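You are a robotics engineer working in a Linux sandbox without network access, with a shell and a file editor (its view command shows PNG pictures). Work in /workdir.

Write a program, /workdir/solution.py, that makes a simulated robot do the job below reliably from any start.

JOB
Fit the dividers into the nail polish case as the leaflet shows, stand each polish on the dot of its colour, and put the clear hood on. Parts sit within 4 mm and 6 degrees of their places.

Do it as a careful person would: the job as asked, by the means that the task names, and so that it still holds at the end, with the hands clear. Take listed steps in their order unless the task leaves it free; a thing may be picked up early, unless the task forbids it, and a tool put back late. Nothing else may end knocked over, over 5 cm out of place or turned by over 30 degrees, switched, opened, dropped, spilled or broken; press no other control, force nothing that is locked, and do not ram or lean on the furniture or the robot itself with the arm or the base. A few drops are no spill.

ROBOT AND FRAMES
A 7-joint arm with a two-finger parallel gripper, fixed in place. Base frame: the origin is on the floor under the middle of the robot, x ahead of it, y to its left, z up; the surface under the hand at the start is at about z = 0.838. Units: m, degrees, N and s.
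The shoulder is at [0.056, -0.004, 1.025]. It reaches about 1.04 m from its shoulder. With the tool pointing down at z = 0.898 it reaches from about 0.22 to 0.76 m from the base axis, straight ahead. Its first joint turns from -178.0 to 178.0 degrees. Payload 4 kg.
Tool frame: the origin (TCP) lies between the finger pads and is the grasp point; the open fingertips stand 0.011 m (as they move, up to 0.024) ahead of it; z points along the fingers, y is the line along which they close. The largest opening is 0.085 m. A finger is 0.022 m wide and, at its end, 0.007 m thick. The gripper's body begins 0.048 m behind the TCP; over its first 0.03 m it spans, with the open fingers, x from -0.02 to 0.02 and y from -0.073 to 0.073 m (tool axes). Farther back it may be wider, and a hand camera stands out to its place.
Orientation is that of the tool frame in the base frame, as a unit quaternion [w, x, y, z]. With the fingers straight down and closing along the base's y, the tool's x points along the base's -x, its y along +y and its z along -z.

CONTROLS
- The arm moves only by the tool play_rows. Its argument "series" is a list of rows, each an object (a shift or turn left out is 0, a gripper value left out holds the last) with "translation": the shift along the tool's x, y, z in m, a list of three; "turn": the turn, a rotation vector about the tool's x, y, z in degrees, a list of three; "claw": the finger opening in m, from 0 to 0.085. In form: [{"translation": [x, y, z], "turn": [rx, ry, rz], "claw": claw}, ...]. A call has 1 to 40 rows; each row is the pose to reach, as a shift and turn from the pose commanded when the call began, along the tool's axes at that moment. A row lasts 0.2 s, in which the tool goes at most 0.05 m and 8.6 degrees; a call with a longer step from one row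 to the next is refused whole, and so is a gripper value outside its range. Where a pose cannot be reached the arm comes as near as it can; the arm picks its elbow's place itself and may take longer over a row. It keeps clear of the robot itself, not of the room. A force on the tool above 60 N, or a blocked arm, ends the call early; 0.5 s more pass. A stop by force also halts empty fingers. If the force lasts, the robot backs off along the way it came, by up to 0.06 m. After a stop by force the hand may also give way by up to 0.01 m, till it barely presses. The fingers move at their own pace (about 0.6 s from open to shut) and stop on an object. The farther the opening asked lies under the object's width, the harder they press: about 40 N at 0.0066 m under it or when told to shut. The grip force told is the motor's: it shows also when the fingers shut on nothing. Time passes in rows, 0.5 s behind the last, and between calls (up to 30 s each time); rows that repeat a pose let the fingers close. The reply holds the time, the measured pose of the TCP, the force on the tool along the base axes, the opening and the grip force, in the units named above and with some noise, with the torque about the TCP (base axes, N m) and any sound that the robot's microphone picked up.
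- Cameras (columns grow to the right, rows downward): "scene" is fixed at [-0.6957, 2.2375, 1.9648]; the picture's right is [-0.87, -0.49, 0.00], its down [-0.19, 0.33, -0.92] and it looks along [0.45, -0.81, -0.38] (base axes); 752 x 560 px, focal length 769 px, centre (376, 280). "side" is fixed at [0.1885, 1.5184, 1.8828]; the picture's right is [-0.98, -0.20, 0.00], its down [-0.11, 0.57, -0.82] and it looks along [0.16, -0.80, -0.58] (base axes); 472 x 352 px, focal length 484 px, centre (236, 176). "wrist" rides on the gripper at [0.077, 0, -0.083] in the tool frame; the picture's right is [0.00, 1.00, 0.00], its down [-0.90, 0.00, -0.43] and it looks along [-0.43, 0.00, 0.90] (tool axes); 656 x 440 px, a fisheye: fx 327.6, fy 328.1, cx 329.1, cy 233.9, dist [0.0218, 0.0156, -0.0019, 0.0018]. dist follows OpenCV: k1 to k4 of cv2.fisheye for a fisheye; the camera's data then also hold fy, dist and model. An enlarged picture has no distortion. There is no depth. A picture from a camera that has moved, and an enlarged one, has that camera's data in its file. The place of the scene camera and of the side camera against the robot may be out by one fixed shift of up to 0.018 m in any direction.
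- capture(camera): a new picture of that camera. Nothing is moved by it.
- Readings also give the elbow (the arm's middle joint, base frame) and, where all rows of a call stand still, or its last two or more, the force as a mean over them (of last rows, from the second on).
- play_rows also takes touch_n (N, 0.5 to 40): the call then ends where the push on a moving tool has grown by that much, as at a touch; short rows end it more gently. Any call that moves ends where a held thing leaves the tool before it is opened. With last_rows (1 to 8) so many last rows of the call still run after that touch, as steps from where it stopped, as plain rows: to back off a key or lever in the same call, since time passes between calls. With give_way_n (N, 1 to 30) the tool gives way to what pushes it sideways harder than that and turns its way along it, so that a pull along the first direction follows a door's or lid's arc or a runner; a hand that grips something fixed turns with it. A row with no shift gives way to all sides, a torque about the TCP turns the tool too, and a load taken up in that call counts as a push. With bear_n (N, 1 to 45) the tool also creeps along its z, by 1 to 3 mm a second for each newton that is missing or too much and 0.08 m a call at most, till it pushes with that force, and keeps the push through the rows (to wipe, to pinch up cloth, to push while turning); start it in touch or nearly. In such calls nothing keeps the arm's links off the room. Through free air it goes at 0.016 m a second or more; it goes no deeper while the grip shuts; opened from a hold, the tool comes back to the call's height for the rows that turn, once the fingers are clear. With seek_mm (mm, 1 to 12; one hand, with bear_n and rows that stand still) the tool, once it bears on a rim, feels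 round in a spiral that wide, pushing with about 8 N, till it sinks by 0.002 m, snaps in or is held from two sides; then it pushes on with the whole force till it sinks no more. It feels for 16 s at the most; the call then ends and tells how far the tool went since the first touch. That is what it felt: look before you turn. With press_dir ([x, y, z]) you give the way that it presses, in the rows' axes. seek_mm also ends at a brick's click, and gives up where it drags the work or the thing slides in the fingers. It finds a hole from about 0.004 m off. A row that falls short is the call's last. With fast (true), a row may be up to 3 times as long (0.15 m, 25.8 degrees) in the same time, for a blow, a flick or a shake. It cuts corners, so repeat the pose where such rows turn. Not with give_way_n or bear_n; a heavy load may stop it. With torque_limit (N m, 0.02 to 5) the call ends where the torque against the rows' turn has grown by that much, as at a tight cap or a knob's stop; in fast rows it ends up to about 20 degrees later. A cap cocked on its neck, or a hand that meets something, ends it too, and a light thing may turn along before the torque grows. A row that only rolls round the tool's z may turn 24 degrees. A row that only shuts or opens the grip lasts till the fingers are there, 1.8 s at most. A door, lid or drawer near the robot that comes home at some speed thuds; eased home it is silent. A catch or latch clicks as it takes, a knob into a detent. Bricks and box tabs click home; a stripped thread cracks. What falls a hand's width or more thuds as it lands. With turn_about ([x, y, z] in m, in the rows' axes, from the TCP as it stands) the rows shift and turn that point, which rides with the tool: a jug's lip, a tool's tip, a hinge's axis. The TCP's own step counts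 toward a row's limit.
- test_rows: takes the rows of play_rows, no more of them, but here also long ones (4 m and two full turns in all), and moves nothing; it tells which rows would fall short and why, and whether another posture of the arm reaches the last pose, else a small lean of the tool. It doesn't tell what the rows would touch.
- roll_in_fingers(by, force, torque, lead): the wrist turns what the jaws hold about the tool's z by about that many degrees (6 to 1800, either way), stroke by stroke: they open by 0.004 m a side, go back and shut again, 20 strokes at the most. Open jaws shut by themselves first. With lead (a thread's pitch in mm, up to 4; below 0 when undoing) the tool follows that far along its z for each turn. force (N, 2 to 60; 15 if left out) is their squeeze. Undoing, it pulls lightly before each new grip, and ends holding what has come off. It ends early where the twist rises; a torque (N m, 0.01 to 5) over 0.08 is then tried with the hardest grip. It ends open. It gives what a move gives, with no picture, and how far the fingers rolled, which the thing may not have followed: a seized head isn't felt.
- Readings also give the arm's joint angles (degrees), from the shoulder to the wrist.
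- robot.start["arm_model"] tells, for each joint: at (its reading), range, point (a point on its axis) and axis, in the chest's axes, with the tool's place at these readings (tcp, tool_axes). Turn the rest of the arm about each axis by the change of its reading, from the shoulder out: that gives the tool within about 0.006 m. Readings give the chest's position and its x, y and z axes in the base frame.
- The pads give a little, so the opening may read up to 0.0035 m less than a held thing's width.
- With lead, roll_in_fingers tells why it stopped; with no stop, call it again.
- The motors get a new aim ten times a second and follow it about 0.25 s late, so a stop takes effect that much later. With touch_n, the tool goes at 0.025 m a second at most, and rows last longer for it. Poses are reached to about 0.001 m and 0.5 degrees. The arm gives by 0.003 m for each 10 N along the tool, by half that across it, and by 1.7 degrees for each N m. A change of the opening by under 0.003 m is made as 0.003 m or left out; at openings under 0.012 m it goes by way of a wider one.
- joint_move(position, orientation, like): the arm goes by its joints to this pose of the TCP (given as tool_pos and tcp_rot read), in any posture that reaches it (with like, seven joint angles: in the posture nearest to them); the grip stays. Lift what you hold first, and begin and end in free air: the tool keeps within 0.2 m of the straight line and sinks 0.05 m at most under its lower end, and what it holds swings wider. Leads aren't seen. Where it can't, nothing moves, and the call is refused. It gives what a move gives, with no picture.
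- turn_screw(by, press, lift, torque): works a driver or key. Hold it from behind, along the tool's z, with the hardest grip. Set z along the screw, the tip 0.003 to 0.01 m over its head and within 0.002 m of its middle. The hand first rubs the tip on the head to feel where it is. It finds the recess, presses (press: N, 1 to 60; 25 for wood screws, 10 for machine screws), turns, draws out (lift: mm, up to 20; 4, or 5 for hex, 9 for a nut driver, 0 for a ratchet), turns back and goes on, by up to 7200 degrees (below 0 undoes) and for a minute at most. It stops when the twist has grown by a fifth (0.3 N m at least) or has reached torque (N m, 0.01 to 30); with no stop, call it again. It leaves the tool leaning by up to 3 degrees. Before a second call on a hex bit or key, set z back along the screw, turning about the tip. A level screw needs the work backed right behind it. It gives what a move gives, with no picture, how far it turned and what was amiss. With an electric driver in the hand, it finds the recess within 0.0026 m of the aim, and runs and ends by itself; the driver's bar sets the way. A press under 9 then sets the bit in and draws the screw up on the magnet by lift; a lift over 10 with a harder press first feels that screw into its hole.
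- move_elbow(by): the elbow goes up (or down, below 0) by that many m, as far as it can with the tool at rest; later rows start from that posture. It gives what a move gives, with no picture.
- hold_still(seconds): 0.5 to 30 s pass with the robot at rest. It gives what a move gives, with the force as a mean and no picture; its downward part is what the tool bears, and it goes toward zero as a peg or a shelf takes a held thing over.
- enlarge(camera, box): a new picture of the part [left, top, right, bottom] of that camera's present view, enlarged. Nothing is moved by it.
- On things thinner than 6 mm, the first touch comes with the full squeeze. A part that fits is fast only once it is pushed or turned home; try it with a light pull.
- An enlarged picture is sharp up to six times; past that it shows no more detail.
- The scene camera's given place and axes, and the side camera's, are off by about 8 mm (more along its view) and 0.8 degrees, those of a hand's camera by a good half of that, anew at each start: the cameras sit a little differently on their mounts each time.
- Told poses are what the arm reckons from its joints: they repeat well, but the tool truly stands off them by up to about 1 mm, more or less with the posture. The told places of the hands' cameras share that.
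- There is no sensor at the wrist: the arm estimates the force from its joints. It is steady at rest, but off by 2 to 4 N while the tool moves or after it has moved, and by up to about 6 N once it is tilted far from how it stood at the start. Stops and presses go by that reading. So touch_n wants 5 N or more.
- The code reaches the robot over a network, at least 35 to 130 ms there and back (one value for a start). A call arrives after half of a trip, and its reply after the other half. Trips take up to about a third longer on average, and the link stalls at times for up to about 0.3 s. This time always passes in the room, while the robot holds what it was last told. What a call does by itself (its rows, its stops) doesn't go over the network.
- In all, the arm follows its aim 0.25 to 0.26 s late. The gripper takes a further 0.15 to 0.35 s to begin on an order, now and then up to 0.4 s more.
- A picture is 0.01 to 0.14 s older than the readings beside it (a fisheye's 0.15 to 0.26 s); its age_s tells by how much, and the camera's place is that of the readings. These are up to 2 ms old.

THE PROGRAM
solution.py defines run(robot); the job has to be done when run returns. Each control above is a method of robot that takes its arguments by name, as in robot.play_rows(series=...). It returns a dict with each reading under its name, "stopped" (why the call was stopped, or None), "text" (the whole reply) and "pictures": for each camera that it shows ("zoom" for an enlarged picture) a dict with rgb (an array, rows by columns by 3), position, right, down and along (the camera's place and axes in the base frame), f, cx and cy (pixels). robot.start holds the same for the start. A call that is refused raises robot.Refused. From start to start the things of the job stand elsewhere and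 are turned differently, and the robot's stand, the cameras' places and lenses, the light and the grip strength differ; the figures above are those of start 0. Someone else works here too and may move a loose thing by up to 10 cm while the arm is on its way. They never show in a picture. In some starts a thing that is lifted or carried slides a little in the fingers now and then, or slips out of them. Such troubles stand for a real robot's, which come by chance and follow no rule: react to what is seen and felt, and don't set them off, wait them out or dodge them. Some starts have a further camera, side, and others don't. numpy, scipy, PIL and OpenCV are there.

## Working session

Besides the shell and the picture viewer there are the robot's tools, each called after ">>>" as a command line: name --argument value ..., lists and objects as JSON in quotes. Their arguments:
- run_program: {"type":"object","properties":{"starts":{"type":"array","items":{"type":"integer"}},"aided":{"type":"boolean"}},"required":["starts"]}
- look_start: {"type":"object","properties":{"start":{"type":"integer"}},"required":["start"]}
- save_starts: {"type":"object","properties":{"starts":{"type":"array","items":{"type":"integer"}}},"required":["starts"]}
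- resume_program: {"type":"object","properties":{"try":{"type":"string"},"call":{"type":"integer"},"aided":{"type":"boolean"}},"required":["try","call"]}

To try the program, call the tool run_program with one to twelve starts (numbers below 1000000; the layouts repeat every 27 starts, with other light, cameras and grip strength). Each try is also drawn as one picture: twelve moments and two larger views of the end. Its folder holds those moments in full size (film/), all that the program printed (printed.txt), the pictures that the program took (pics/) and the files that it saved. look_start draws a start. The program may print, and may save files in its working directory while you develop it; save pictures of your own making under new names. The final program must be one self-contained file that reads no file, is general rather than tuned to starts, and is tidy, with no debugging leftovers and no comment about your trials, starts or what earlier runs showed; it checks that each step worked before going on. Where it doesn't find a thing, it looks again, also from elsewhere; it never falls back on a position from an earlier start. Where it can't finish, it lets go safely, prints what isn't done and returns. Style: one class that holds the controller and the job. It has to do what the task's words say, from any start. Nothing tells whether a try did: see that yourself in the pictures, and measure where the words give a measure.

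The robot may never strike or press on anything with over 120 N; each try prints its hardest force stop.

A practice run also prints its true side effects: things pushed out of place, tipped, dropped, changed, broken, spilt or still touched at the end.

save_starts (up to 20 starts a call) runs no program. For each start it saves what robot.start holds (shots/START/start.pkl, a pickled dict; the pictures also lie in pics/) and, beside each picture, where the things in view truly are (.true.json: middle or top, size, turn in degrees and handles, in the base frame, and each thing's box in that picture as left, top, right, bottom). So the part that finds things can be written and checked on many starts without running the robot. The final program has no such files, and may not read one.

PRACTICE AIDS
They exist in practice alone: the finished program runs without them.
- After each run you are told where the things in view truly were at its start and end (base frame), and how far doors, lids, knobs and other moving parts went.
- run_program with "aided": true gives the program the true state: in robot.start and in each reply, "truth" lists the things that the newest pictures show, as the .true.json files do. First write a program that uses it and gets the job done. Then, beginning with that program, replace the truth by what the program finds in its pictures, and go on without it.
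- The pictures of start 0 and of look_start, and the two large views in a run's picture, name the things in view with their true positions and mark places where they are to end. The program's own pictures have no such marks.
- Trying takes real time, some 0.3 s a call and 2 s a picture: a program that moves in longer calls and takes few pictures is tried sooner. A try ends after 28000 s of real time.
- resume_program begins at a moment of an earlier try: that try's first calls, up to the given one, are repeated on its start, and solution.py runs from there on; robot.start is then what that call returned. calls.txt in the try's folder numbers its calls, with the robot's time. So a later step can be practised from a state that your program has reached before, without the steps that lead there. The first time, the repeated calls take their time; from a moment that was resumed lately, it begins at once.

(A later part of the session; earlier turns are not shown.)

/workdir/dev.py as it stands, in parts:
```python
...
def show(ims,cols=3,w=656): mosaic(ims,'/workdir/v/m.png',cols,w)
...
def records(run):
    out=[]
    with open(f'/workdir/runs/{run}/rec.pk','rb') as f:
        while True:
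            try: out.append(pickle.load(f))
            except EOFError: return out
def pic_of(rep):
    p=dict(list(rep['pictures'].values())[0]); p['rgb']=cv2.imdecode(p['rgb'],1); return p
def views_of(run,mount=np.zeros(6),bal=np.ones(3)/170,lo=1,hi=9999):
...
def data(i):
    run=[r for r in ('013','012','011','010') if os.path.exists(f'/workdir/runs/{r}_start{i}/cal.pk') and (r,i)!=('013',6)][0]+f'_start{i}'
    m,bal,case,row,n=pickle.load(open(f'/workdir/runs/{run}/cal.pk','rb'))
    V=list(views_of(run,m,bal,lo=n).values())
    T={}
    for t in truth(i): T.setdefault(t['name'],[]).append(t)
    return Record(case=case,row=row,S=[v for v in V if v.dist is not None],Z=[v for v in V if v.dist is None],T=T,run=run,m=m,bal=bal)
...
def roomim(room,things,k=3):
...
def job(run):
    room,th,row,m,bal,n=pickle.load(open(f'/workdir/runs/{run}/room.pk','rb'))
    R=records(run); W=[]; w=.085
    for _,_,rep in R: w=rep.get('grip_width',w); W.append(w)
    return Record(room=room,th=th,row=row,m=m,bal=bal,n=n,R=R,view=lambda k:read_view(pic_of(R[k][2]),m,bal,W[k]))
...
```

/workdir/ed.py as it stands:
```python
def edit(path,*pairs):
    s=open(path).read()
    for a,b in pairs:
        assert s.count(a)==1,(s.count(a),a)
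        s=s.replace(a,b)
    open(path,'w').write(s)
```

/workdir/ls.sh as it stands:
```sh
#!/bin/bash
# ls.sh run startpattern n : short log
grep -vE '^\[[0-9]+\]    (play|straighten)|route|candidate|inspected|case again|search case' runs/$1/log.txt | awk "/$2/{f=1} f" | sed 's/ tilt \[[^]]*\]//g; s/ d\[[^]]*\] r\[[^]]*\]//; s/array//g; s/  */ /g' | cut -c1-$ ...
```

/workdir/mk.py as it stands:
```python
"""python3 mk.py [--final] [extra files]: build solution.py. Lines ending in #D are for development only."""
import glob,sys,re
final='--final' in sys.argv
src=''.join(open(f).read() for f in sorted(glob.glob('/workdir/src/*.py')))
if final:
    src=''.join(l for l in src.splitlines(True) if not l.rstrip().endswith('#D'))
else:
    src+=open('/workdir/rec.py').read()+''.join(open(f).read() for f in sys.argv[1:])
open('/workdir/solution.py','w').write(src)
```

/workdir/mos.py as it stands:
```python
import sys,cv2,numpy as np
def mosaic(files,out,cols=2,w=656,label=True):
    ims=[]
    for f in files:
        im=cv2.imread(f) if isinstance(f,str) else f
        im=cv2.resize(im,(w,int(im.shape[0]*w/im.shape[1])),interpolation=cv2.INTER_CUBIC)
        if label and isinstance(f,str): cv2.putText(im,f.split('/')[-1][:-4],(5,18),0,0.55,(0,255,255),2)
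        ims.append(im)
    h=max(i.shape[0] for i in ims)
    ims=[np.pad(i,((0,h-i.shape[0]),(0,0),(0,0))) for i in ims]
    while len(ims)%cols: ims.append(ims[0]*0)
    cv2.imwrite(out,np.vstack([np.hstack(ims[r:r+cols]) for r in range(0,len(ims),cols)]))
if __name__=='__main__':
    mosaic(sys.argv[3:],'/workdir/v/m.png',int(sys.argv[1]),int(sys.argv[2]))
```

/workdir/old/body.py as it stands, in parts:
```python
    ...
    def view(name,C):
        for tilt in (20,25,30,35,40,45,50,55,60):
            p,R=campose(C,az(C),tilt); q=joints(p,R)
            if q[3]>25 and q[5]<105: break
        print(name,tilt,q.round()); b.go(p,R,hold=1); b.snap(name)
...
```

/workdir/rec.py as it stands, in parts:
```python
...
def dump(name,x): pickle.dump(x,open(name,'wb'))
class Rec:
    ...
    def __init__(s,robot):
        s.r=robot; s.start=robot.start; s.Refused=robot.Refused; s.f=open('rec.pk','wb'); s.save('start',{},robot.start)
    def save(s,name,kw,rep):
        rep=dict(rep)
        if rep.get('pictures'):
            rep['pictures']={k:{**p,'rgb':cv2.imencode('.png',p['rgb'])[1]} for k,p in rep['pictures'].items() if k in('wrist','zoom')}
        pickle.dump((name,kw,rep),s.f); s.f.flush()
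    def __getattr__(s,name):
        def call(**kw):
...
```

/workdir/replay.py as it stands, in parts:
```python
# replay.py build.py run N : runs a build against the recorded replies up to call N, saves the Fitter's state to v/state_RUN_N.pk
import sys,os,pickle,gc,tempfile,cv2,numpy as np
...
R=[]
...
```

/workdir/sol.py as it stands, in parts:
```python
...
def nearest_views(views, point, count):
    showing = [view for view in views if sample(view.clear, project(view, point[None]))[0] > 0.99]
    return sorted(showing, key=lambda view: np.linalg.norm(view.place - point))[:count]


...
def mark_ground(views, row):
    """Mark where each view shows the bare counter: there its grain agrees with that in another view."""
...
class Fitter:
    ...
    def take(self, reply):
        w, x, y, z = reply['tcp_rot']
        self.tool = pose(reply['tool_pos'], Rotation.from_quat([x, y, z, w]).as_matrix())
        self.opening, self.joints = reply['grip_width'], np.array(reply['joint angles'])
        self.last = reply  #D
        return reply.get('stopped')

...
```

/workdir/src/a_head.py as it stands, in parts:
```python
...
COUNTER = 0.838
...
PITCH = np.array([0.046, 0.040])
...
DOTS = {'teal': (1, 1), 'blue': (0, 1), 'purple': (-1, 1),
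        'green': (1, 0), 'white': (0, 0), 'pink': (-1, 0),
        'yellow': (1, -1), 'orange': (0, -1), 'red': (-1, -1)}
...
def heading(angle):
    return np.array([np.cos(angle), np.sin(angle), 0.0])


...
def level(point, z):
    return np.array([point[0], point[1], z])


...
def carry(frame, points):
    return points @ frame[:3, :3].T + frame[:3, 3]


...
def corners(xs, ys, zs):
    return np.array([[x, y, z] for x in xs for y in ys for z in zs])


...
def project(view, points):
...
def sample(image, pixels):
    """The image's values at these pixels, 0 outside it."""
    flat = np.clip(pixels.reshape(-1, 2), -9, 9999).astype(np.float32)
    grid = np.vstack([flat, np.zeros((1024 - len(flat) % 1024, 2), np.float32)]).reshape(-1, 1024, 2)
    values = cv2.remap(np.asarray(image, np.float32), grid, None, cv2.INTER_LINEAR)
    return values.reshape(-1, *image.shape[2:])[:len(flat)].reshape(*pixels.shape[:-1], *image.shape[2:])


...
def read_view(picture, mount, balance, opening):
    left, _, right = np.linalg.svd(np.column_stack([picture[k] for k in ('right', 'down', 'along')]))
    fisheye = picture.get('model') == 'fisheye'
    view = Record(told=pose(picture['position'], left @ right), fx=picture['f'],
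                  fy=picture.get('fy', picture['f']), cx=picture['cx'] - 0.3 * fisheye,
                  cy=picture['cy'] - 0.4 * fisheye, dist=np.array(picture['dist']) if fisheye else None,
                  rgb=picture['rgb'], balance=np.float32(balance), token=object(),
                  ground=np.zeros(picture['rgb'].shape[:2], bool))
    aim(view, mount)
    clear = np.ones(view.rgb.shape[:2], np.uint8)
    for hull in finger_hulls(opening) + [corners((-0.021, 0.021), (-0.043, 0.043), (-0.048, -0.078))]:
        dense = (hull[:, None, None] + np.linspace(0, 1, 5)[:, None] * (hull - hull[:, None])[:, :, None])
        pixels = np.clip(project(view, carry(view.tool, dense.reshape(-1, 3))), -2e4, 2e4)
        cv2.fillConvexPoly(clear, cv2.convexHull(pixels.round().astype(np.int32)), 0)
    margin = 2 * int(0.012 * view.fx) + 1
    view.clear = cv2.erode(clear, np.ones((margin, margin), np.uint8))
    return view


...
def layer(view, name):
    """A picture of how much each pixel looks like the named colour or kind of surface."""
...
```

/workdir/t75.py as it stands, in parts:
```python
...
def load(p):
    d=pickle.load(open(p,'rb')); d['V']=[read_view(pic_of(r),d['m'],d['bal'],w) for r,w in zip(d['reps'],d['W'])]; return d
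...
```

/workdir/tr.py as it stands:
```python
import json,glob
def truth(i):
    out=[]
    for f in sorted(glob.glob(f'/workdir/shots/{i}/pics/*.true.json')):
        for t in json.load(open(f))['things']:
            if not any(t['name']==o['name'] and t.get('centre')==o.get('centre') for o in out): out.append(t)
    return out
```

```bash
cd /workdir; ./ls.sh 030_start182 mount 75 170
```

```text
[26] mount [3.27 1.68 0.83] [-0.2 -0.49 0.47] [443.1 381.8 849.9] yaw -41.4 row [372.6 354.7 838. ] yaw -69.0
[55] hood 0.4384 [718. 129. 843.8] yaw 139.0
[55] grey [0.3, 0.25, 0.23, 0.19, 0.11]
[55] brown [0.51, 0.45, 0.33, 0.05]
[115] stray grey 1 [(0.01, ([-0.011, 0.74 , 0.896])), (0.08, ([0.586, 0.244, 0.845])), (0.08, ([0.58 , 0.244, 0.853]))]
[121] near grey 1 [0.443 0.382 0.85 ] 0.0367 [499.5 284.3 837.3] yaw -132.1
[127] near grey 1 [0.592 0.293 0.838] 0.2088 [585.2 244.1 844.2] yaw 49.0
[127] stray pink [(0.16, ([0.414, 0.543, 0.847])), (0.21, ([0.407, 0.547, 0.851])), (0.02, ([0.742, 0.009, 0.858]))]
[133] near pink [0.41 0.543 0.867] 0.0825 [408.8 545.1 846. ] yaw 0.0
[139] near pink [0.443 0.382 0.85 ] 0.0367 [409.2 411.4 859.5] yaw -42.6
[145] near pink [0.592 0.293 0.838] 0.0 [498.7 415.9 929.8] yaw -109.1
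[145] stray orange [(0.09, ([0.321, 0.444, 0.845])), (0.1, ([0.62 , 0.157, 0.849])), (0.1, ([0.616, 0.148, 0.852]))]
[152] near orange [0.63 0.17 0.849] 0.0639 [670.2 214.8 858.1] yaw 132.7
[158] near orange [0.443 0.382 0.85 ] 0.1381 [320.8 439.9 846.5] yaw 56.7
[164] near orange [0.592 0.293 0.838] 0.0692 [676.8 231.6 874.5] yaw 136.5
[164] TROUBLE the grey 1 part is not in sight 
[186] hood 0.515 [719. 129.2 843. ] yaw 138.3
[196] grey [0.37, 0.25, 0.14]
[196] brown [0.47, 0.34]
[236] stray grey 1 [(0.01, ([0.145, 0.436, 0.844])), (0.07, ([0.585, 0.245, 0.846])), (0.07, ([0.585, 0.245, 0.846]))]
[242] near grey 1 [0.443 0.382 0.85 ] 0.0568 [492.2 287.3 892.4] yaw -131.5
[248] near grey 1 [0.592 0.293 0.838] 0.1951 [585.1 244.4 845.7] yaw 49.1
[248] stray pink [(0.13, ([0.414, 0.551, 0.846])), (0.17, ([0.407, 0.546, 0.847])), (0.0, ([ 0.432, -0.047, 0.95 ]))]
[254] near pink [0.408 0.546 0.864] 0.1389 [408.3 545.1 846.7] yaw -0.0
[260] near pink [0.443 0.382 0.85 ] 0.0362 [409.2 411.3 859.1] yaw -42.8
[266] near pink [0.592 0.293 0.838] 0.0 [711. 150.4 937.6] yaw -13.9
[266] stray orange [(0.11, ([0.319, 0.44 , 0.845])), (0.14, ([0.616, 0.52 , 0.861])), (0.04, ([0.635, 0.272, 0.872]))]
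[272] near orange [0.602 0.531 0.86 ] 0.051 [565.1 577.4 851.6] yaw 79.1
[278] near orange [0.443 0.382 0.85 ] 0.0537 [337. 418.2 899.2] yaw 145.4
[284] near orange [0.592 0.293 0.838] 0.0723 [682.9 231.3 849.7] yaw -46.0
[284] TROUBLE the grey 1 part is not in sight 
[314] hood 0.4107 [718.2 129.5 837.2] yaw 138.8
[320] leaning hood 0.6501 [718.1 129. 846.8] yaw 139.1
[330] grey [0.36, 0.29, 0.18, 0.12]
[376] stray grey 1 [(0.02, ([0.144, 0.738, 0.844])), (0.07, ([0.585, 0.244, 0.845])), (0.06, ([0.587, 0.248, 0.878]))]
[382] near grey 1 [0.443 0.382 0.85 ] 0.2287 [393.9 430.8 849. ] yaw 48.5
[388] near grey 1 [0.592 0.293 0.838] 0.0147 [709.1 359.5 892.1] yaw 152.9
[388] stray pink [(0.08, ([0.41 , 0.544, 0.847])), (0.13, ([0.409, 0.413, 0.85 ])), (0.01, ([0.751, 0.007, 0.851]))]
[394] near pink [0.409 0.413 0.867] 0.011 [408.7 411. 855.6] yaw -45.7
[400] near pink [0.443 0.382 0.85 ] 0.0214 [409.1 411.8 857.8] yaw -41.5
[406] near pink [0.592 0.293 0.838] 0.0066 [459.3 405.8 935.6] yaw 31.6
[406] stray orange [(0.1, ([0.319, 0.441, 0.844])), (0.14, ([0.623, 0.195, 0.87 ])), (0.04, ([0.668, 0.244, 0.855]))]
[413] near orange [0.636 0.204 0.865] 0.0765 [658.6 201.2 855.8] yaw 132.3
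[419] near orange [0.443 0.382 0.85 ] 0.1573 [320.3 440.9 843.6] yaw 138.4
[425] near orange [0.592 0.293 0.838] 0.0599 [679.3 236.7 851.7] yaw -37.9
[425] TROUBLE the grey 1 part is not in sight 
[455] hood 0.5047 [719.2 129.4 837.2] yaw 138.7
[461] leaning hood 0.6337 [717.9 129.3 846.2] yaw 139.2
[471] grey [0.44, 0.29, 0.26, 0.1]
[517] stray grey 1 [(0.02, ([0.129, 0.674, 0.842])), (0.08, ([0.585, 0.244, 0.846])), (0.08, ([0.585, 0.245, 0.847]))]
[523] near grey 1 [0.585 0.244 0.864] 0.2737 [584.9 243.9 845.7] yaw 49.0
[523] stray pink [(0.13, ([0.415, 0.544, 0.847])), (0.17, ([0.409, 0.549, 0.851])), (0.02, ([0.754, 0.003, 0.845]))]
[529] near pink [0.409 0.547 0.867] 0.099 [408.4 545.7 853.4] yaw 1.0
[535] near pink [0.443 0.382 0.85 ] 0.0182 [410. 412.6 853.4] yaw -40.9
[541] near pink [0.592 0.293 0.838] 0.0168 [679.6 194.7 971.8] yaw -18.4
[541] stray orange [(0.09, ([0.318, 0.44 , 0.845])), (0.15, ([0.616, 0.52 , 0.86 ])), (0.05, ([0.64 , 0.27 , 0.854]))]
[547] near orange [0.603 0.531 0.859] 0.0338 [616.3 520.5 852.2] yaw 32.7
[553] near orange [0.443 0.382 0.85 ] 0.0829 [325.9 443.3 889.9] yaw -5.5
[559] near orange [0.592 0.293 0.838] 0.0686 [634.6 180.7 856.2] yaw -30.0
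[559] PLAN grey 1 seat m24.4 e2.04 w4 lean 0>0 q7 24>-86 [0. 0. 0.075]
[561] again grey 1 0.8987 1.0 [585.1 243.8 845.7] yaw 48.9
[568] in hand grey 1 0.7507 [457. 396.7 925.5] yaw -41.4
[572] lowered -0.0005
[577] again grey 1 0.9285 1.0 [456.8 396.5 850. ] yaw -41.3
[577] SEAT grey 1 0.4431
[577] PLAN grey 2 seat m24.4 e2.04 w4 lean 2>0 q7 18>-86 [0. 0. 0.075]
[579] again grey 2 0.902 1.0 [557.4 268.9 838.2] yaw 49.0
[586] in hand grey 2 0.5573 [429.3 365.9 928.7] yaw -41.5
[590] lowered 0.0151
[593] in hand grey 2 0.5812 [428.4 367.4 925.5] yaw -41.5
[597] lowered 0.0173
[600] in hand grey 2 0.6412 [428.9 366.4 925.8] yaw -41.5
[604] lowered 0.0159
[607] in hand grey 2 0.6577 [428. 367.4 925.3] yaw -41.8
[611] lowered 0.0188
```

View /workdir/runs/030_start182/film.png

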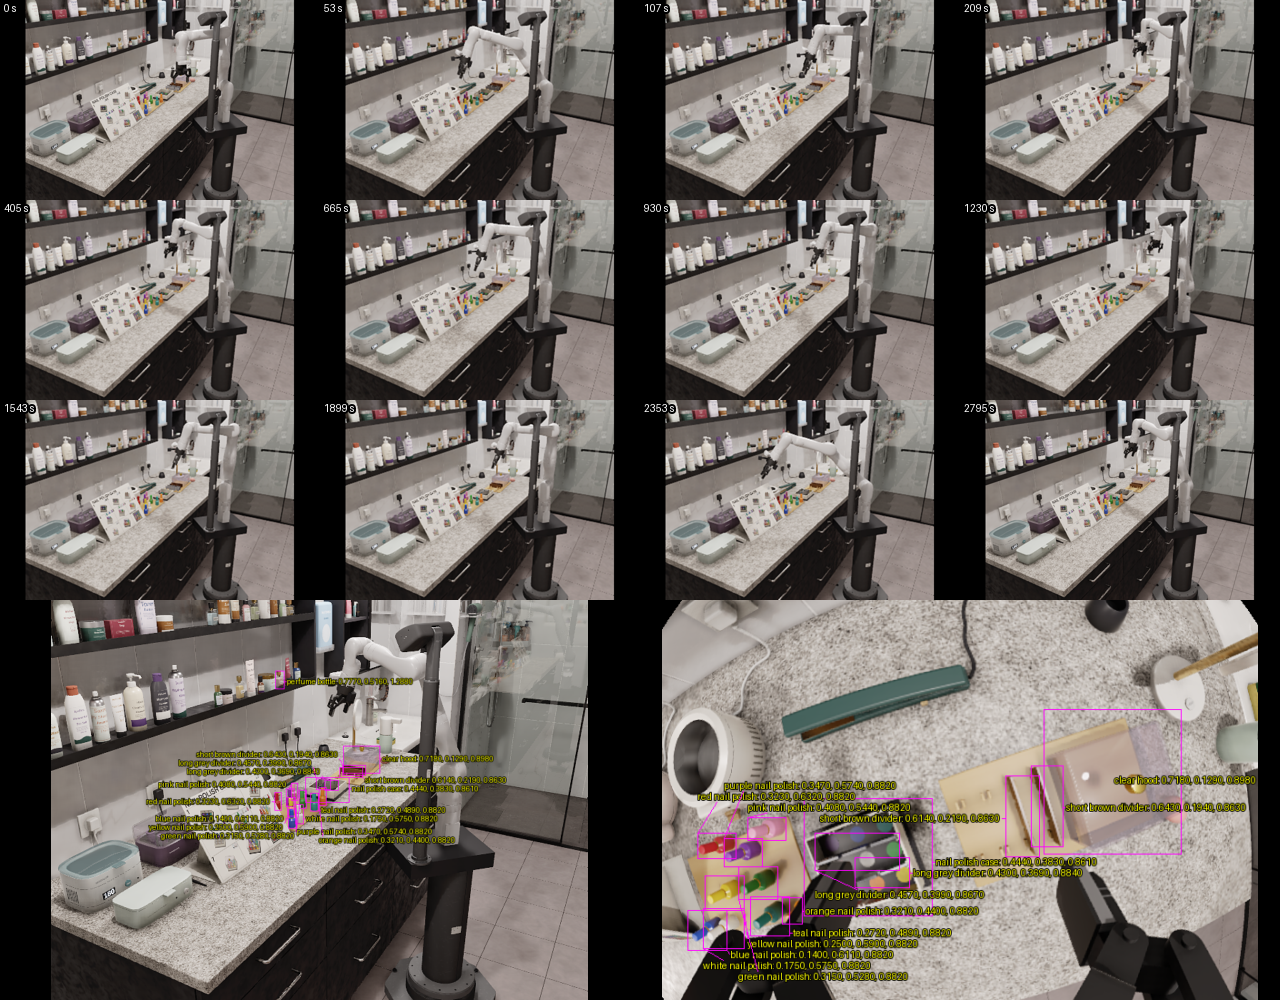

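```bash
cd /workdir && export OMP_NUM_THREADS=1 && python3 - <<'E'
from dev import *
for p in sorted(glob.glob('runs/0[23]*/room.pk')):
    try: b=1/pickle.load(open(p,'rb'))[4]
    except Exception as e: continue
    print(p.split('/')[1][9:],b.round().astype(int).tolist(),end='; ')
E
echo; ./ls.sh 030_start189 LOST 70 170
```

```text
100 [217, 207, 196]; 105 [181, 169, 157]; 112 [167, 166, 163]; 114 [182, 171, 163]; 115 [206, 203, 197]; 96 [178, 167, 159]; 98 [154, 150, 146]; 99 [178, 183, 187]; 108 [163, 157, 144]; 109 [184, 173, 160]; 110 [169, 167, 163]; 111 [255, 254, 251]; 113 [182, 173, 158]; 117 [174, 166, 156]; 118 [165, 162, 156]; 126 [154, 146, 137]; 135 [181, 175, 168]; 136 [177, 167, 158]; 137 [199, 197, 188]; 138 [167, 156, 146]; 140 [174, 171, 165]; 141 [168, 160, 153]; 142 [183, 178, 169]; 144 [188, 178, 166]; 145 [150, 147, 145]; 146 [170, 160, 149]; 147 [177, 170, 160]; 149 [202, 191, 183]; 151 [176, 166, 158]; 155 [189, 182, 174]; 156 [173, 164, 152]; 157 [191, 183, 175]; 162 [169, 163, 151]; 163 [181, 182, 181]; 164 [139, 133, 126]; 165 [173, 164, 157]; 167 [166, 162, 154]; 168 [178, 166, 157]; 169 [193, 181, 173]; 171 [177, 173, 168]; 172 [167, 158, 152]; 173 [191, 180, 168]; 174 [213, 205, 196]; 175 [188, 173, 157]; 177 [183, 173, 158]; 179 [190, 190, 188]; 180 [185, 175, 164]; 181 [171, 162, 152]; 177 [183, 173, 158]; 175 [188, 173, 157]; 182 [254, 247, 227]; 183 [171, 171, 168]; 184 [195, 188, 181]; 185 [173, 160, 147]; 186 [190, 175, 160]; 187 [172, 164, 155]; 188 [214, 197, 182]; 189 [181, 173, 163]; 
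[72] LOST grey 1 [ 551.4 -232.9 957.3] yaw -6.3 stopped in row 5: the held thing left the tool; the commanded pose is now the measured one
[72] TROUBLE the grey 1 part slipped out of the fingers 
[103] hood 0.7802 [ 528.3 -446.1 844.7] yaw 83.9
[113] grey [0.19]
[125] stray grey 1 [(0.01, ([0.525, 0.388, 0.845])), (0.24, ([ 0.55 , -0.235, 0.858])), (0.37, ([ 0.551, -0.234, 0.861]))]
[131] near grey 1 [ 0.549 -0.251 0.861] 0.5992 [ 550.2 -234.5 860.3] yaw 173.1
[131] PLAN hood [ 357.3 -256. 838. ] yaw 83.9 m23.7 e3.00 w24 lean 10>10 q7 8>6 [0. 0. 0.09]
[133] again hood 0.5746 1.0 [ 528.1 -446.1 844.8] yaw 83.6
[140] in hand hood 0.7698 [ 358.1 -255.6 930.1] yaw -96.4
[143] lowered 0.0015
[147] again hood 0.7538 1.0 [ 358.3 -256.4 838.1] yaw 84.2
[147] PLAN hood [ 357.3 -256. 838. ] yaw 84.2 m24.0 e3.00 w24 lean 0>0 q7 4>4 [0. 0. 0.09]
[149] again hood 0.7079 1.0 [ 358.1 -256.2 838.2] yaw 84.1
[156] in hand hood 0.8135 [ 356.9 -255.7 929.6] yaw -95.3
[159] lowered 0.0014
[163] again hood 0.7829 1.0 [ 357. -256.6 838.2] yaw 84.1
[163] PLAN hood [ 357.3 -256. 838. ] yaw 84.1 m24.0 e3.00 w24 lean 0>0 q7 4>4 [0. 0. 0.09]
[165] again hood 0.7838 1.0 [ 357.3 -256.6 838.3] yaw 84.1
[170] LOST hood [ 357.4 -256.6 1010. ] yaw -35.6 stopped in row 4: the held thing left the tool; the commanded pose is now the measured one
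[170] TROUBLE the hood part slipped out of the fingers 
[200] hood 0.7915 [ 346.6 -285.1 838.6] yaw 81.6
[206] leaning hood 0.6978 [ 346.9 -284.8 839.5] yaw 81.6
[216] grey [0.19]
[228] stray grey 1 [(0.01, ([0.748, 0.097, 0.883])), (0.23, ([ 0.551, -0.234, 0.863])), (0.4, ([ 0.551, -0.234, 0.86 ]))]
[234] near grey 1 [ 0.549 -0.251 0.861] 0.6184 [ 550.2 -234.5 860.4] yaw 173.2
[234] PLAN hood [ 357.3 -280. 838. ] yaw 81.6 m24.0 e3.00 w24 lean 0>0 q7 7>4 [0. 0. 0.09]
[236] again hood 0.7982 1.0 [ 347.6 -284.5 839.5] yaw 81.7
[243] in hand hood 0.7527 [ 357. -280.7 928.6] yaw -98.8
[246] lowered 0.0024
[250] again hood 0.7653 1.0 [ 357.6 -280.5 838.2] yaw 81.8
[250] PLAN hood [ 357.3 -280. 838. ] yaw 81.8 m24.0 e3.00 w24 lean 0>0 q7 5>5 [0. 0. 0.09]
[252] again hood 0.7485 1.0 [ 357.3 -280.8 838.3] yaw 81.9
[259] in hand hood 0.7994 [ 357.4 -279.8 928.9] yaw -98.7
[262] lowered 0.0017
[266] again hood 0.7324 1.0 [ 356.9 -280.4 838.1] yaw 81.7
[266] PLAN hood [ 357.3 -280. 838. ] yaw 81.7 m24.0 e3.00 w24 lean 0>0 q7 5>5 [0. 0. 0.09]
[268] again hood 0.7941 1.0 [ 356. -280.4 838.3] yaw 81.2
[275] in hand hood 0.8038 [ 358.7 -280.9 928.6] yaw -97.4
[278] lowered 0.0014
[282] again hood 0.7915 1.0 [ 357.4 -280.3 838.2] yaw 81.7
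[282] PLAN hood [ 357.3 -280. 838. ] yaw 81.7 m24.0 e3.00 w24 lean 0>0 q7 4>4 [0. 0. 0.09]
[284] again hood 0.7976 1.0 [ 357.2 -280.2 838.4] yaw 81.7
[291] in hand hood 0.8223 [ 357.6 -280.9 929.3] yaw -98.2
[294] lowered 0.0014
[298] again hood 0.7537 1.0 [ 357.7 -279.9 838.1] yaw 81.6
[298] PLAN hood [ 357.3 -280. 838. ] yaw 81.6 m24.0 e3.00 w24 lean 0>0 q7 4>4 [0. 0. 0.09]
[300] again hood 0.7895 1.0 [ 357.5 -280.2 838.3] yaw 81.6
[307] in hand hood 0.7927 [ 357.3 -279.9 928.9] yaw -97.9
[310] lowered 0.0012
[314] again hood 0.7652 1.0 [ 357. -280. 838.1] yaw 81.6
[314] PLAN hood [ 357.3 -280. 838. ] yaw 81.6 m24.0 e3.00 w24 lean 0>0 q7 4>4 [0. 0. 0.09]
[316] again hood 0.7591 1.0 [ 357.3 -280.4 838.3] yaw 81.5
[323] in hand hood 0.7789 [ 357.1 -280.4 929. ] yaw -98.5
[326] lowered 0.0015
[330] again hood 0.7544 1.0 [ 358.1 -280.4 838.1] yaw 81.5
[330] PLAN hood [ 357.3 -280. 838. ] yaw 81.5 m24.0 e3.00 w24 lean 0>0 q7 4>4 [0. 0. 0.09]
[332] again hood 0.7515 1.0 [ 358.2 -280.4 838.3] yaw 81.5
[339] in hand hood 0.8102 [ 356.8 -279.8 928.8] yaw -98.5
[342] lowered 0.0015
[346] again hood 0.8035 1.0 [ 357.5 -280.9 838.2] yaw 81.5
[346] PLAN hood [ 357.3 -280. 838. ] yaw 81.5 m24.0 e3.00 w24 lean 0>0 q7 4>4 [0. 0. 0.09]
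[348] again hood 0.7932 1.0 [ 357.9 -280.6 838.4] yaw 81.5
[355] in hand hood 0.7977 [ 357.7 -280.1 929.3] yaw -98.5
[358] lowered 0.0017
[362] again hood 0.7442 1.0 [ 358.2 -280.2 838.1] yaw 81.5
[362] PLAN hood [ 357.3 -280. 838. ] yaw 81.5 m24.0 e3.00 w24 lean 0>0 q7 4>4 [0. 0. 0.09]
[364] again hood 0.7765 1.0 [ 358. -280.2 838.3] yaw 81.5
[371] in hand hood 0.7849 [ 357.1 -280.3 929.2] yaw -98.5
[374] lowered 0.0017
[378] again hood 0.7942 1.0 [ 357.6 -280.5 838.2] yaw 81.5
```

>>> save_starts --starts '[182,111,189]'

```text
shots/182: start.pkl, pics/000_scene.true.json, pics/000_wrist.true.json, pics/000_side.true.json
shots/111: start.pkl, pics/000_scene.true.json, pics/000_wrist.true.json, pics/000_side.true.json
shots/189: start.pkl, pics/000_scene.true.json, pics/000_wrist.true.json
```

```bash
cd /workdir && export OMP_NUM_THREADS=1 && ls shots | tr '\n' ' '; cat > t81.py <<'E'
from dev import *
ims=[]
for s in sys.argv[1:]:
    d=pickle.load(open(f'shots/{s}/start.pkl','rb')); im=d['pictures']['wrist']['rgb']
    print(s,np.round(d['tool_pos'],2),im.reshape(-1,3).mean(0).round(),np.percentile(im.mean(2),[10,50,90]).round(),{k:v for k,v in d['pictures']['wrist'].items() if k not in('rgb','position','right','down','along')})
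    im=im[:,:,::-1].copy(); cv2.putText(im,s,(5,30),0,1,(0,0,255),2); ims.append(im)
cv2.imwrite('v/m.png',np.hstack(ims))
E
python3 t81.py 182 111 189
```

```text
0 1 10 1000 1001 1002 1003 1004 1005 1006 1007 1008 1009 1010 1011 1012 1013 1014 1015 1016 1017 1018 1019 1020 1021 1022 1023 1024 1025 1026 1027 1028 1029 1030 1031 1032 1033 1034 1035 1036 1037 1038 1039 11 111 12 13 14 15 16 17 18 182 189 19 2 20 21 22 23 24 25 26 3 4 5 6 7 8 9 182 [0.03 0.38 1.11] [199. 189. 178.] [ 68. 216. 254.] {'f': 327.6, 'cx': 329.1, 'cy': 233.9, 'fy': 328.1, 'dist': array([ 0.0218,  0.0156, -0.0019,  0.0018]), 'model': 'fisheye', 'age_s': 0.221}
111 [0.36 0.1  1.19] [208. 201. 191.] [ 77. 225. 255.] {'f': 327.6, 'cx': 329.1, 'cy': 233.9, 'fy': 328.1, 'dist': array([ 0.0218,  0.0156, -0.0019,  0.0018]), 'model': 'fisheye', 'age_s': 0.209}
189 [0.37 0.04 1.18] [140. 135. 129.] [ 33. 148. 188.] {'f': 327.6, 'cx': 329.1, 'cy': 233.9, 'fy': 328.1, 'dist': array([ 0.0218,  0.0156, -0.0019,  0.0018]), 'model': 'fisheye', 'age_s': 0.194}
```

View /workdir/v/m.png

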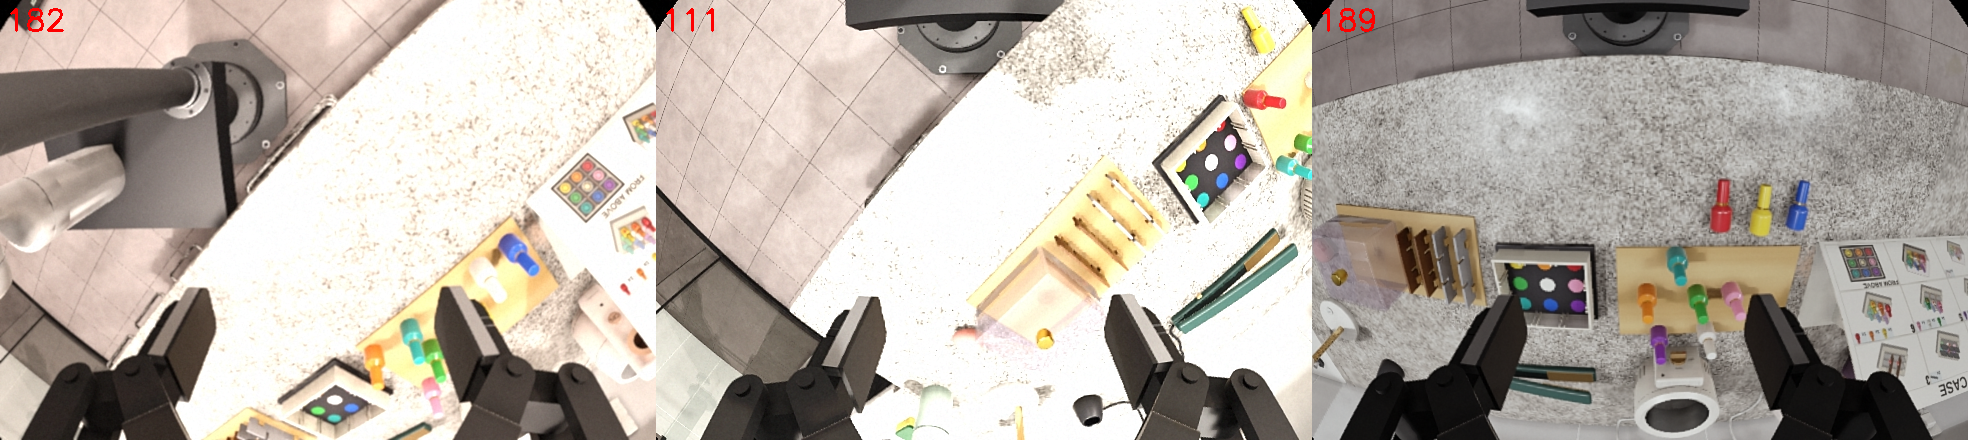

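>>> save_starts --starts '[2000,2001,2002,2003,2004,2005,2006,2007,2008,2009,2010,2011,2012,2013,2014,2015,2016,2017,2018,2019]'

```text
shots/2000: start.pkl, pics/000_scene.true.json, pics/000_wrist.true.json, pics/000_side.true.json
shots/2001: start.pkl, pics/000_scene.true.json, pics/000_wrist.true.json, pics/000_side.true.json
shots/2002: start.pkl, pics/000_scene.true.json, pics/000_wrist.true.json, pics/000_side.true.json
shots/2003: start.pkl, pics/000_scene.true.json, pics/000_wrist.true.json, pics/000_side.true.json
shots/2004: start.pkl, pics/000_scene.true.json, pics/000_wrist.true.json, pics/000_side.true.json
shots/2005: start.pkl, pics/000_scene.true.json, pics/000_wrist.true.json, pics/000_side.true.json
shots/2006: start.pkl, pics/000_scene.true.json, pics/000_wrist.true.json, pics/000_side.true.json
shots/2007: start.pkl, pics/000_scene.true.json, pics/000_wrist.true.json, pics/000_side.true.json
shots/2008: start.pkl, pics/000_scene.true.json, pics/000_wrist.true.json, pics/000_side.true.json
shots/2009: start.pkl, pics/000_scene.true.json, pics/000_wrist.true.json, pics/000_side.true.json
shots/2010: start.pkl, pics/000_scene.true.json, pics/000_wrist.true.json, pics/000_side.true.json
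shots/2011: start.pkl, pics/000_scene.true.json, pics/000_wrist.true.json, pics/000_side.true.json
shots/2012: start.pkl, pics/000_scene.true.json, pics/000_wrist.true.json, pics/000_side.true.json
shots/2013: start.pkl, pics/000_scene.true.json, pics/000_wrist.true.json, pics/000_side.true.json
shots/2014: start.pkl, pics/000_scene.true.json, pics/000_wrist.true.json, pics/000_side.true.json
shots/2015: start.pkl, pics/000_scene.true.json, pics/000_wrist.true.json
shots/2016: start.pkl, pics/000_scene.true.json, pics/000_wrist.true.json, pics/000_side.true.json
shots/2017: start.pkl, pics/000_scene.true.json, pics/000_wrist.true.json, pics/000_side.true.json
shots/2018: start.pkl, pics/000_scene.true.json, pics/000_wrist.true.json, pics/000_side.true.json
shots/2019: start.pkl, pics/000_scene.true.json, pics/000_wrist.true.json
```

>>> save_starts --starts '[2020,2021,2022,2023,2024,2025,2026,2027,2028,2029,2030,2031,2032,2033,2034,2035,2036,2037,2038,2039]'

```text
shots/2020: start.pkl, pics/000_scene.true.json, pics/000_wrist.true.json, pics/000_side.true.json
shots/2021: start.pkl, pics/000_scene.true.json, pics/000_wrist.true.json, pics/000_side.true.json
shots/2022: start.pkl, pics/000_scene.true.json, pics/000_wrist.true.json, pics/000_side.true.json
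shots/2023: start.pkl, pics/000_scene.true.json, pics/000_wrist.true.json, pics/000_side.true.json
shots/2024: start.pkl, pics/000_scene.true.json, pics/000_wrist.true.json, pics/000_side.true.json
shots/2025: start.pkl, pics/000_scene.true.json, pics/000_wrist.true.json, pics/000_side.true.json
shots/2026: start.pkl, pics/000_scene.true.json, pics/000_wrist.true.json, pics/000_side.true.json
shots/2027: start.pkl, pics/000_scene.true.json, pics/000_wrist.true.json
shots/2028: start.pkl, pics/000_scene.true.json, pics/000_wrist.true.json
shots/2029: start.pkl, pics/000_scene.true.json, pics/000_wrist.true.json, pics/000_side.true.json
shots/2030: start.pkl, pics/000_scene.true.json, pics/000_wrist.true.json, pics/000_side.true.json
shots/2031: start.pkl, pics/000_scene.true.json, pics/000_wrist.true.json, pics/000_side.true.json
shots/2032: start.pkl, pics/000_scene.true.json, pics/000_wrist.true.json
shots/2033: start.pkl, pics/000_scene.true.json, pics/000_wrist.true.json, pics/000_side.true.json
shots/2034: start.pkl, pics/000_scene.true.json, pics/000_wrist.true.json, pics/000_side.true.json
shots/2035: start.pkl, pics/000_scene.true.json, pics/000_wrist.true.json, pics/000_side.true.json
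shots/2036: start.pkl, pics/000_scene.true.json, pics/000_wrist.true.json, pics/000_side.true.json
shots/2037: start.pkl, pics/000_scene.true.json, pics/000_wrist.true.json, pics/000_side.true.json
shots/2038: start.pkl, pics/000_scene.true.json, pics/000_wrist.true.json, pics/000_side.true.json
shots/2039: start.pkl, pics/000_scene.true.json, pics/000_wrist.true.json, pics/000_side.true.json
```

```bash
cd /workdir && export OMP_NUM_THREADS=1 && cat > t82.py <<'E'
from dev import *
out=[]
for p in glob.glob('shots/*/start.pkl'):
    s=int(p.split('/')[1]); d=pickle.load(open(p,'rb')); v=read_view(d['pictures']['wrist'],np.zeros(6),np.ones(3)/170,.085)
    import json; T=json.load(open(f'shots/{s}/pics/000_scene.true.json')); T=T if isinstance(T,list) else T.get('things',T)
    b=[t for t in T if t['name']=='clear hood'][0]; c=[t for t in T if 'case' in t['name']][0]
    a=0 if abs(c['centre'][1])<.25 else np.radians(47)*np.sign(c['centre'][1])
    pts=level(c['centre'],COUNTER)+np.array([u*heading(a)+w*heading(a+np.pi/2) for u in np.linspace(-.22,-.13,6) for w in np.linspace(-.3,.3,30)])
    px=project(v,pts); ok=sample(v.clear,px)>.99; col=sample(v.rgb,px)[ok]
    out.append((s,s%27,round(np.degrees(a)),np.median(col,0).round().astype(int).tolist(),int(np.percentile(col[:,2],25)),int(np.median(v.rgb.mean(2))),np.round(d['tool_pos'],2).tolist()))
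out.sort(key=lambda o:sum(o[3])+o[4]); print(len(out))
for o in out[:4]+out[-14:]: print(o)
print(sorted({o[1] for o in out if o[2]}))
E
python3 t82.py
```

```text
110
(2013, 15, 0, [156, 146, 139], 120, 143, [0.36, -0.09, 1.15])
(7, 7, 0, [151, 149, 147], 119, 143, [0.4, -0.23, 1.14])
(2008, 10, 47, [161, 147, 142], 124, 121, [0.45, 0.11, 1.13])
(1012, 13, 0, [152, 148, 145], 135, 131, [0.24, 0.29, 1.19])
(6, 6, 47, [197, 195, 187], 177, 141, [0.02, 0.38, 1.1])
(1025, 26, 0, [175, 192, 205], 186, 175, [0.41, -0.2, 1.15])
(1010, 11, 47, [204, 197, 194], 164, 152, [0.35, 0.23, 1.19])
(24, 24, 47, [195, 195, 190], 181, 148, [0.37, 0.07, 1.19])
(9, 9, 0, [195, 195, 196], 181, 184, [0.41, -0.27, 1.1])
(2018, 20, 47, [201, 198, 193], 181, 156, [0.05, 0.37, 1.11])
(1008, 9, 0, [202, 197, 195], 181, 165, [0.46, -0.03, 1.09])
(1039, 13, 0, [200, 197, 197], 188, 175, [0.38, -0.02, 1.14])
(13, 13, 0, [214, 207, 204], 190, 186, [0.44, -0.14, 1.14])
(2022, 24, 47, [227, 213, 206], 194, 170, [-0.01, 0.42, 1.06])
(1017, 18, 0, [222, 217, 212], 200, 197, [0.37, 0.09, 1.18])
(2016, 18, 0, [239, 222, 215], 196, 157, [0.42, 0.11, 1.15])
(182, 20, 47, [255, 254, 251], 242, 215, [0.03, 0.38, 1.11])
(111, 3, 47, [255, 255, 254], 251, 225, [0.36, 0.1, 1.19])
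[1, 2, 3, 4, 6, 10, 11, 14, 16, 17, 19, 20, 21, 23, 24]
```

```bash
cd /workdir && export OMP_NUM_THREADS=1 && python3 - <<'E'
from ed import edit
edit('rec.py',("s.f=open('rec.pk','wb'); s.save","s.f=open('rec.pk','wb'); s.part=0; s.save"),
("pickle.dump((name,kw,rep),s.f); s.f.flush()","pickle.dump((name,kw,rep),s.f); s.f.flush()\n        if s.f.tell()>30e6: s.part+=1; s.f=open('rec%02d.pk'%s.part,'wb')"))
edit('dev.py',("""    with open(f'/workdir/runs/{run}/rec.pk','rb') as f:
        while True:
            try: out.append(pickle.load(f))
            except EOFError: return out
""","""    for p in sorted(glob.glob(f'/workdir/runs/{run}/rec*.pk')):
      with open(p,'rb') as f:
        while True:
            try: out.append(pickle.load(f))
            except EOFError: break
    return out
"""))
edit('replay.py',("""with open(f'/workdir/runs/{run}/rec.pk','rb') as f:
    while len(R)<=N: R.append(pickle.load(f))
""","""import glob
for p in sorted(glob.glob(f'/workdir/runs/{run}/rec*.pk')):
  with open(p,'rb') as f:
    while len(R)<=N:
        try: R.append(pickle.load(f))
        except EOFError: break
"""))
E
ls -la runs/*/rec.pk | awk '{printf "%s(%dM) ", $9, $5/1e6}' | sed 's/runs\///g; s/\/rec.pk//g; s/_start/_/g'; ls v/wh | wc -l; cat > t83.py <<'E'
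from dev import *
ims=[]
for s,box in (('182',(340,220,580,440)),('111',(300,30,656,350)),('2016',(0,0,656,440))):
    im=pickle.load(open(f'shots/{s}/start.pkl','rb'))['pictures']['wrist']['rgb']
    for c in range(3): print(s,c,np.histogram(im[...,c],[0,100,150,180,200,210,220,230,235,240,245,248,250,252,253,254,255,256])[0]//100)
    x0,y0,x1,y1=box; cr=im[y0:y1,x0:x1]; k=600/cr.shape[1]; cr=cv2.resize(cr,None,fx=k,fy=k,interpolation=cv2.INTER_NEAREST)
    ims+=[cr[:,:,::-1].copy()]
    ims+=[((cr>247)*255).astype(np.uint8)[:,:,::-1].copy()]
show(ims[0::2]+ims[1::2],3,560)
E
python3 t83.py
```

```text
010_0(16M) 010_1(16M) 010_2(16M) 010_3(16M) 010_5(13M) 010_6(0M) 010_7(13M) 010_8(17M) 010_9(16M) 011_10(16M) 011_12(16M) 011_24(15M) 011_26(5M) 011_6(18M) 012_11(15M) 012_13(14M) 012_14(14M) 012_15(16M) 012_16(18M) 012_17(16M) 012_18(13M) 012_19(15M) 012_20(17M) 012_21(17M) 012_26(16M) 012_4(14M) 013_10(14M) 013_15(14M) 013_22(14M) 013_23(12M) 013_24(13M) 013_25(13M) 013_3(15M) 013_5(12M) 013_6(9M) 013_8(15M) 014_22(29M) 016_29(28M) 016_30(2M) 018_78(37M) 019_81(31M) 019_82(36M) 019_83(34M) 019_84(29M) 019_87(31M) 019_88(31M) 019_90(29M) 021_111(29M) 028_177(29M) 216
182 0 [450 286 147  93  68 122 160  64  66  68  46  41  65  68 117 176 842]
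182 1 [498 310 172 244 143 151  98  44  56  64  43  32  57  68 124 182 592]
182 2 [546 357 269 319 140  95 108  58  71 119 103  81 105  73  93 103 237]
111 0 [376 239  58  60  54 139 236 117 117 104  47  29  50  67 125 189 872]
111 1 [395 234  92 147 210 212 205  67  47  44  28  22  48  68 131 199 729]
111 2 [471 234 138 362 225 209 112  35  32  38  37  44  95  94 136 166 451]
2016 0 [442 531 662 416 142 122 138  64  59  56  33  22  23  12  14  20 122]
2016 1 [514 771 781 266 116 116 106  46  44  38  16  10   8   4   3  10  28]
2016 2 [622 923 664 216 106 110  97  45  33  20  10   6   4   1   1   5  15]
```

View /workdir/v/m.png

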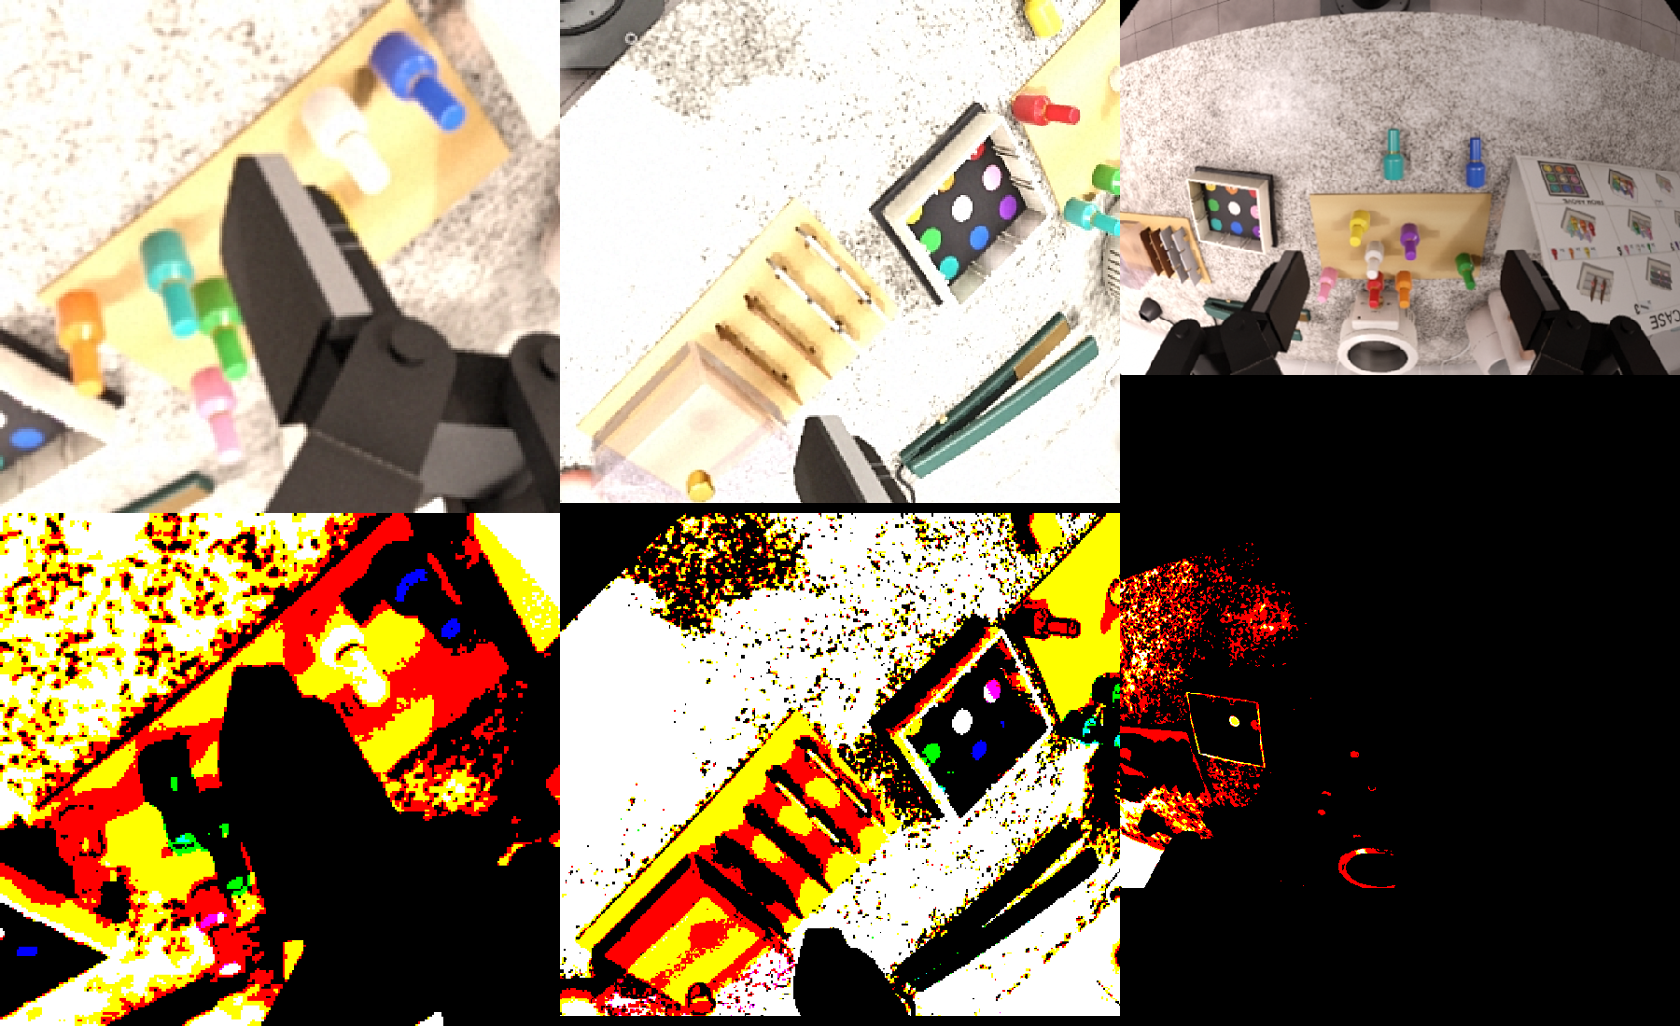

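```bash
cd /workdir && export OMP_NUM_THREADS=1; cat > t84.py <<'E'
from dev import *
P={}; DO=[]; BA=[]
for i in [0,1,2,3,5,8,9,10,13,15,18,22,23,25]:
    d=data(i); BA.append(1/d.bal)
    for c in DOTS:
        t=d.T[c+' nail polish'][0]
        if t['centre'][2]<.87: continue
        for v in nearest_views(d.S,np.array(t['centre']),5):
            for key,z in ((c,.0),(c+' top',.034)):
                P.setdefault(key,[]).append(sample(v.rgb*v.balance,project(v,np.array([t['centre']])+[0,0,z-.012*(z==0)]))[0])
    for v in nearest_views(d.S,d.case[:3,3],4):
        im=v.rgb*v.balance
        for n in('wood','brown'):
            if (layer(v,n)>.9).sum()>20: P.setdefault(n,[]).append(np.median(im[layer(v,n)>.9],0))
        h=d.T['clear hood'][0]
        P.setdefault('knob',[]).append(sample(im,project(v,np.array([h['centre']])+[0,0,.05]))[0])
        for c in DOTS: P.setdefault(c+' dot',[]).append(sample(im,project(v,carry(d.case,level(PITCH*DOTS[c],0)[None])))[0])
        P.setdefault('floor',[]).append(np.median(sample(im,project(v,carry(d.case,corners((-.023,.023),(-.02,.02),(0,))))),0))
for k in sorted(P): a=np.array(P[k]); print('%-11s'%k,np.median(a,0).round(2),np.percentile(a,10,0).round(2),np.percentile(a,90,0).round(2))
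E
python3 t84.py; cat > t85.py <<'E'
from dev import *
J=job('021_start111'); V=[J.view(k) for k in range(28,60) if J.R[k][0]=='capture']; mark_ground(V,J.row)
ims=[]
for v in (V[1],V[3],V[10],V[12],V[13]):
    im=v.rgb[:,:,::-1].copy(); im[v.ground]=im[v.ground]*[.5,1,.5]; ims.append(im)
ims.append(roomim(J.room,J.th,3)); cv2.imwrite('v/m.png',np.vstack([np.hstack([cv2.resize(i,(620,416)) for i in ims[k:k+3]]) for k in (0,3)]))
E
python3 t85.py
```

```text
Traceback (most recent call last):
  File "/workdir/t84.py", line 6, in <module>
    t=d.T[c+' nail polish'][0]
      ~~~^^^^^^^^^^^^^^^^^^
KeyError: 'white nail polish'
```

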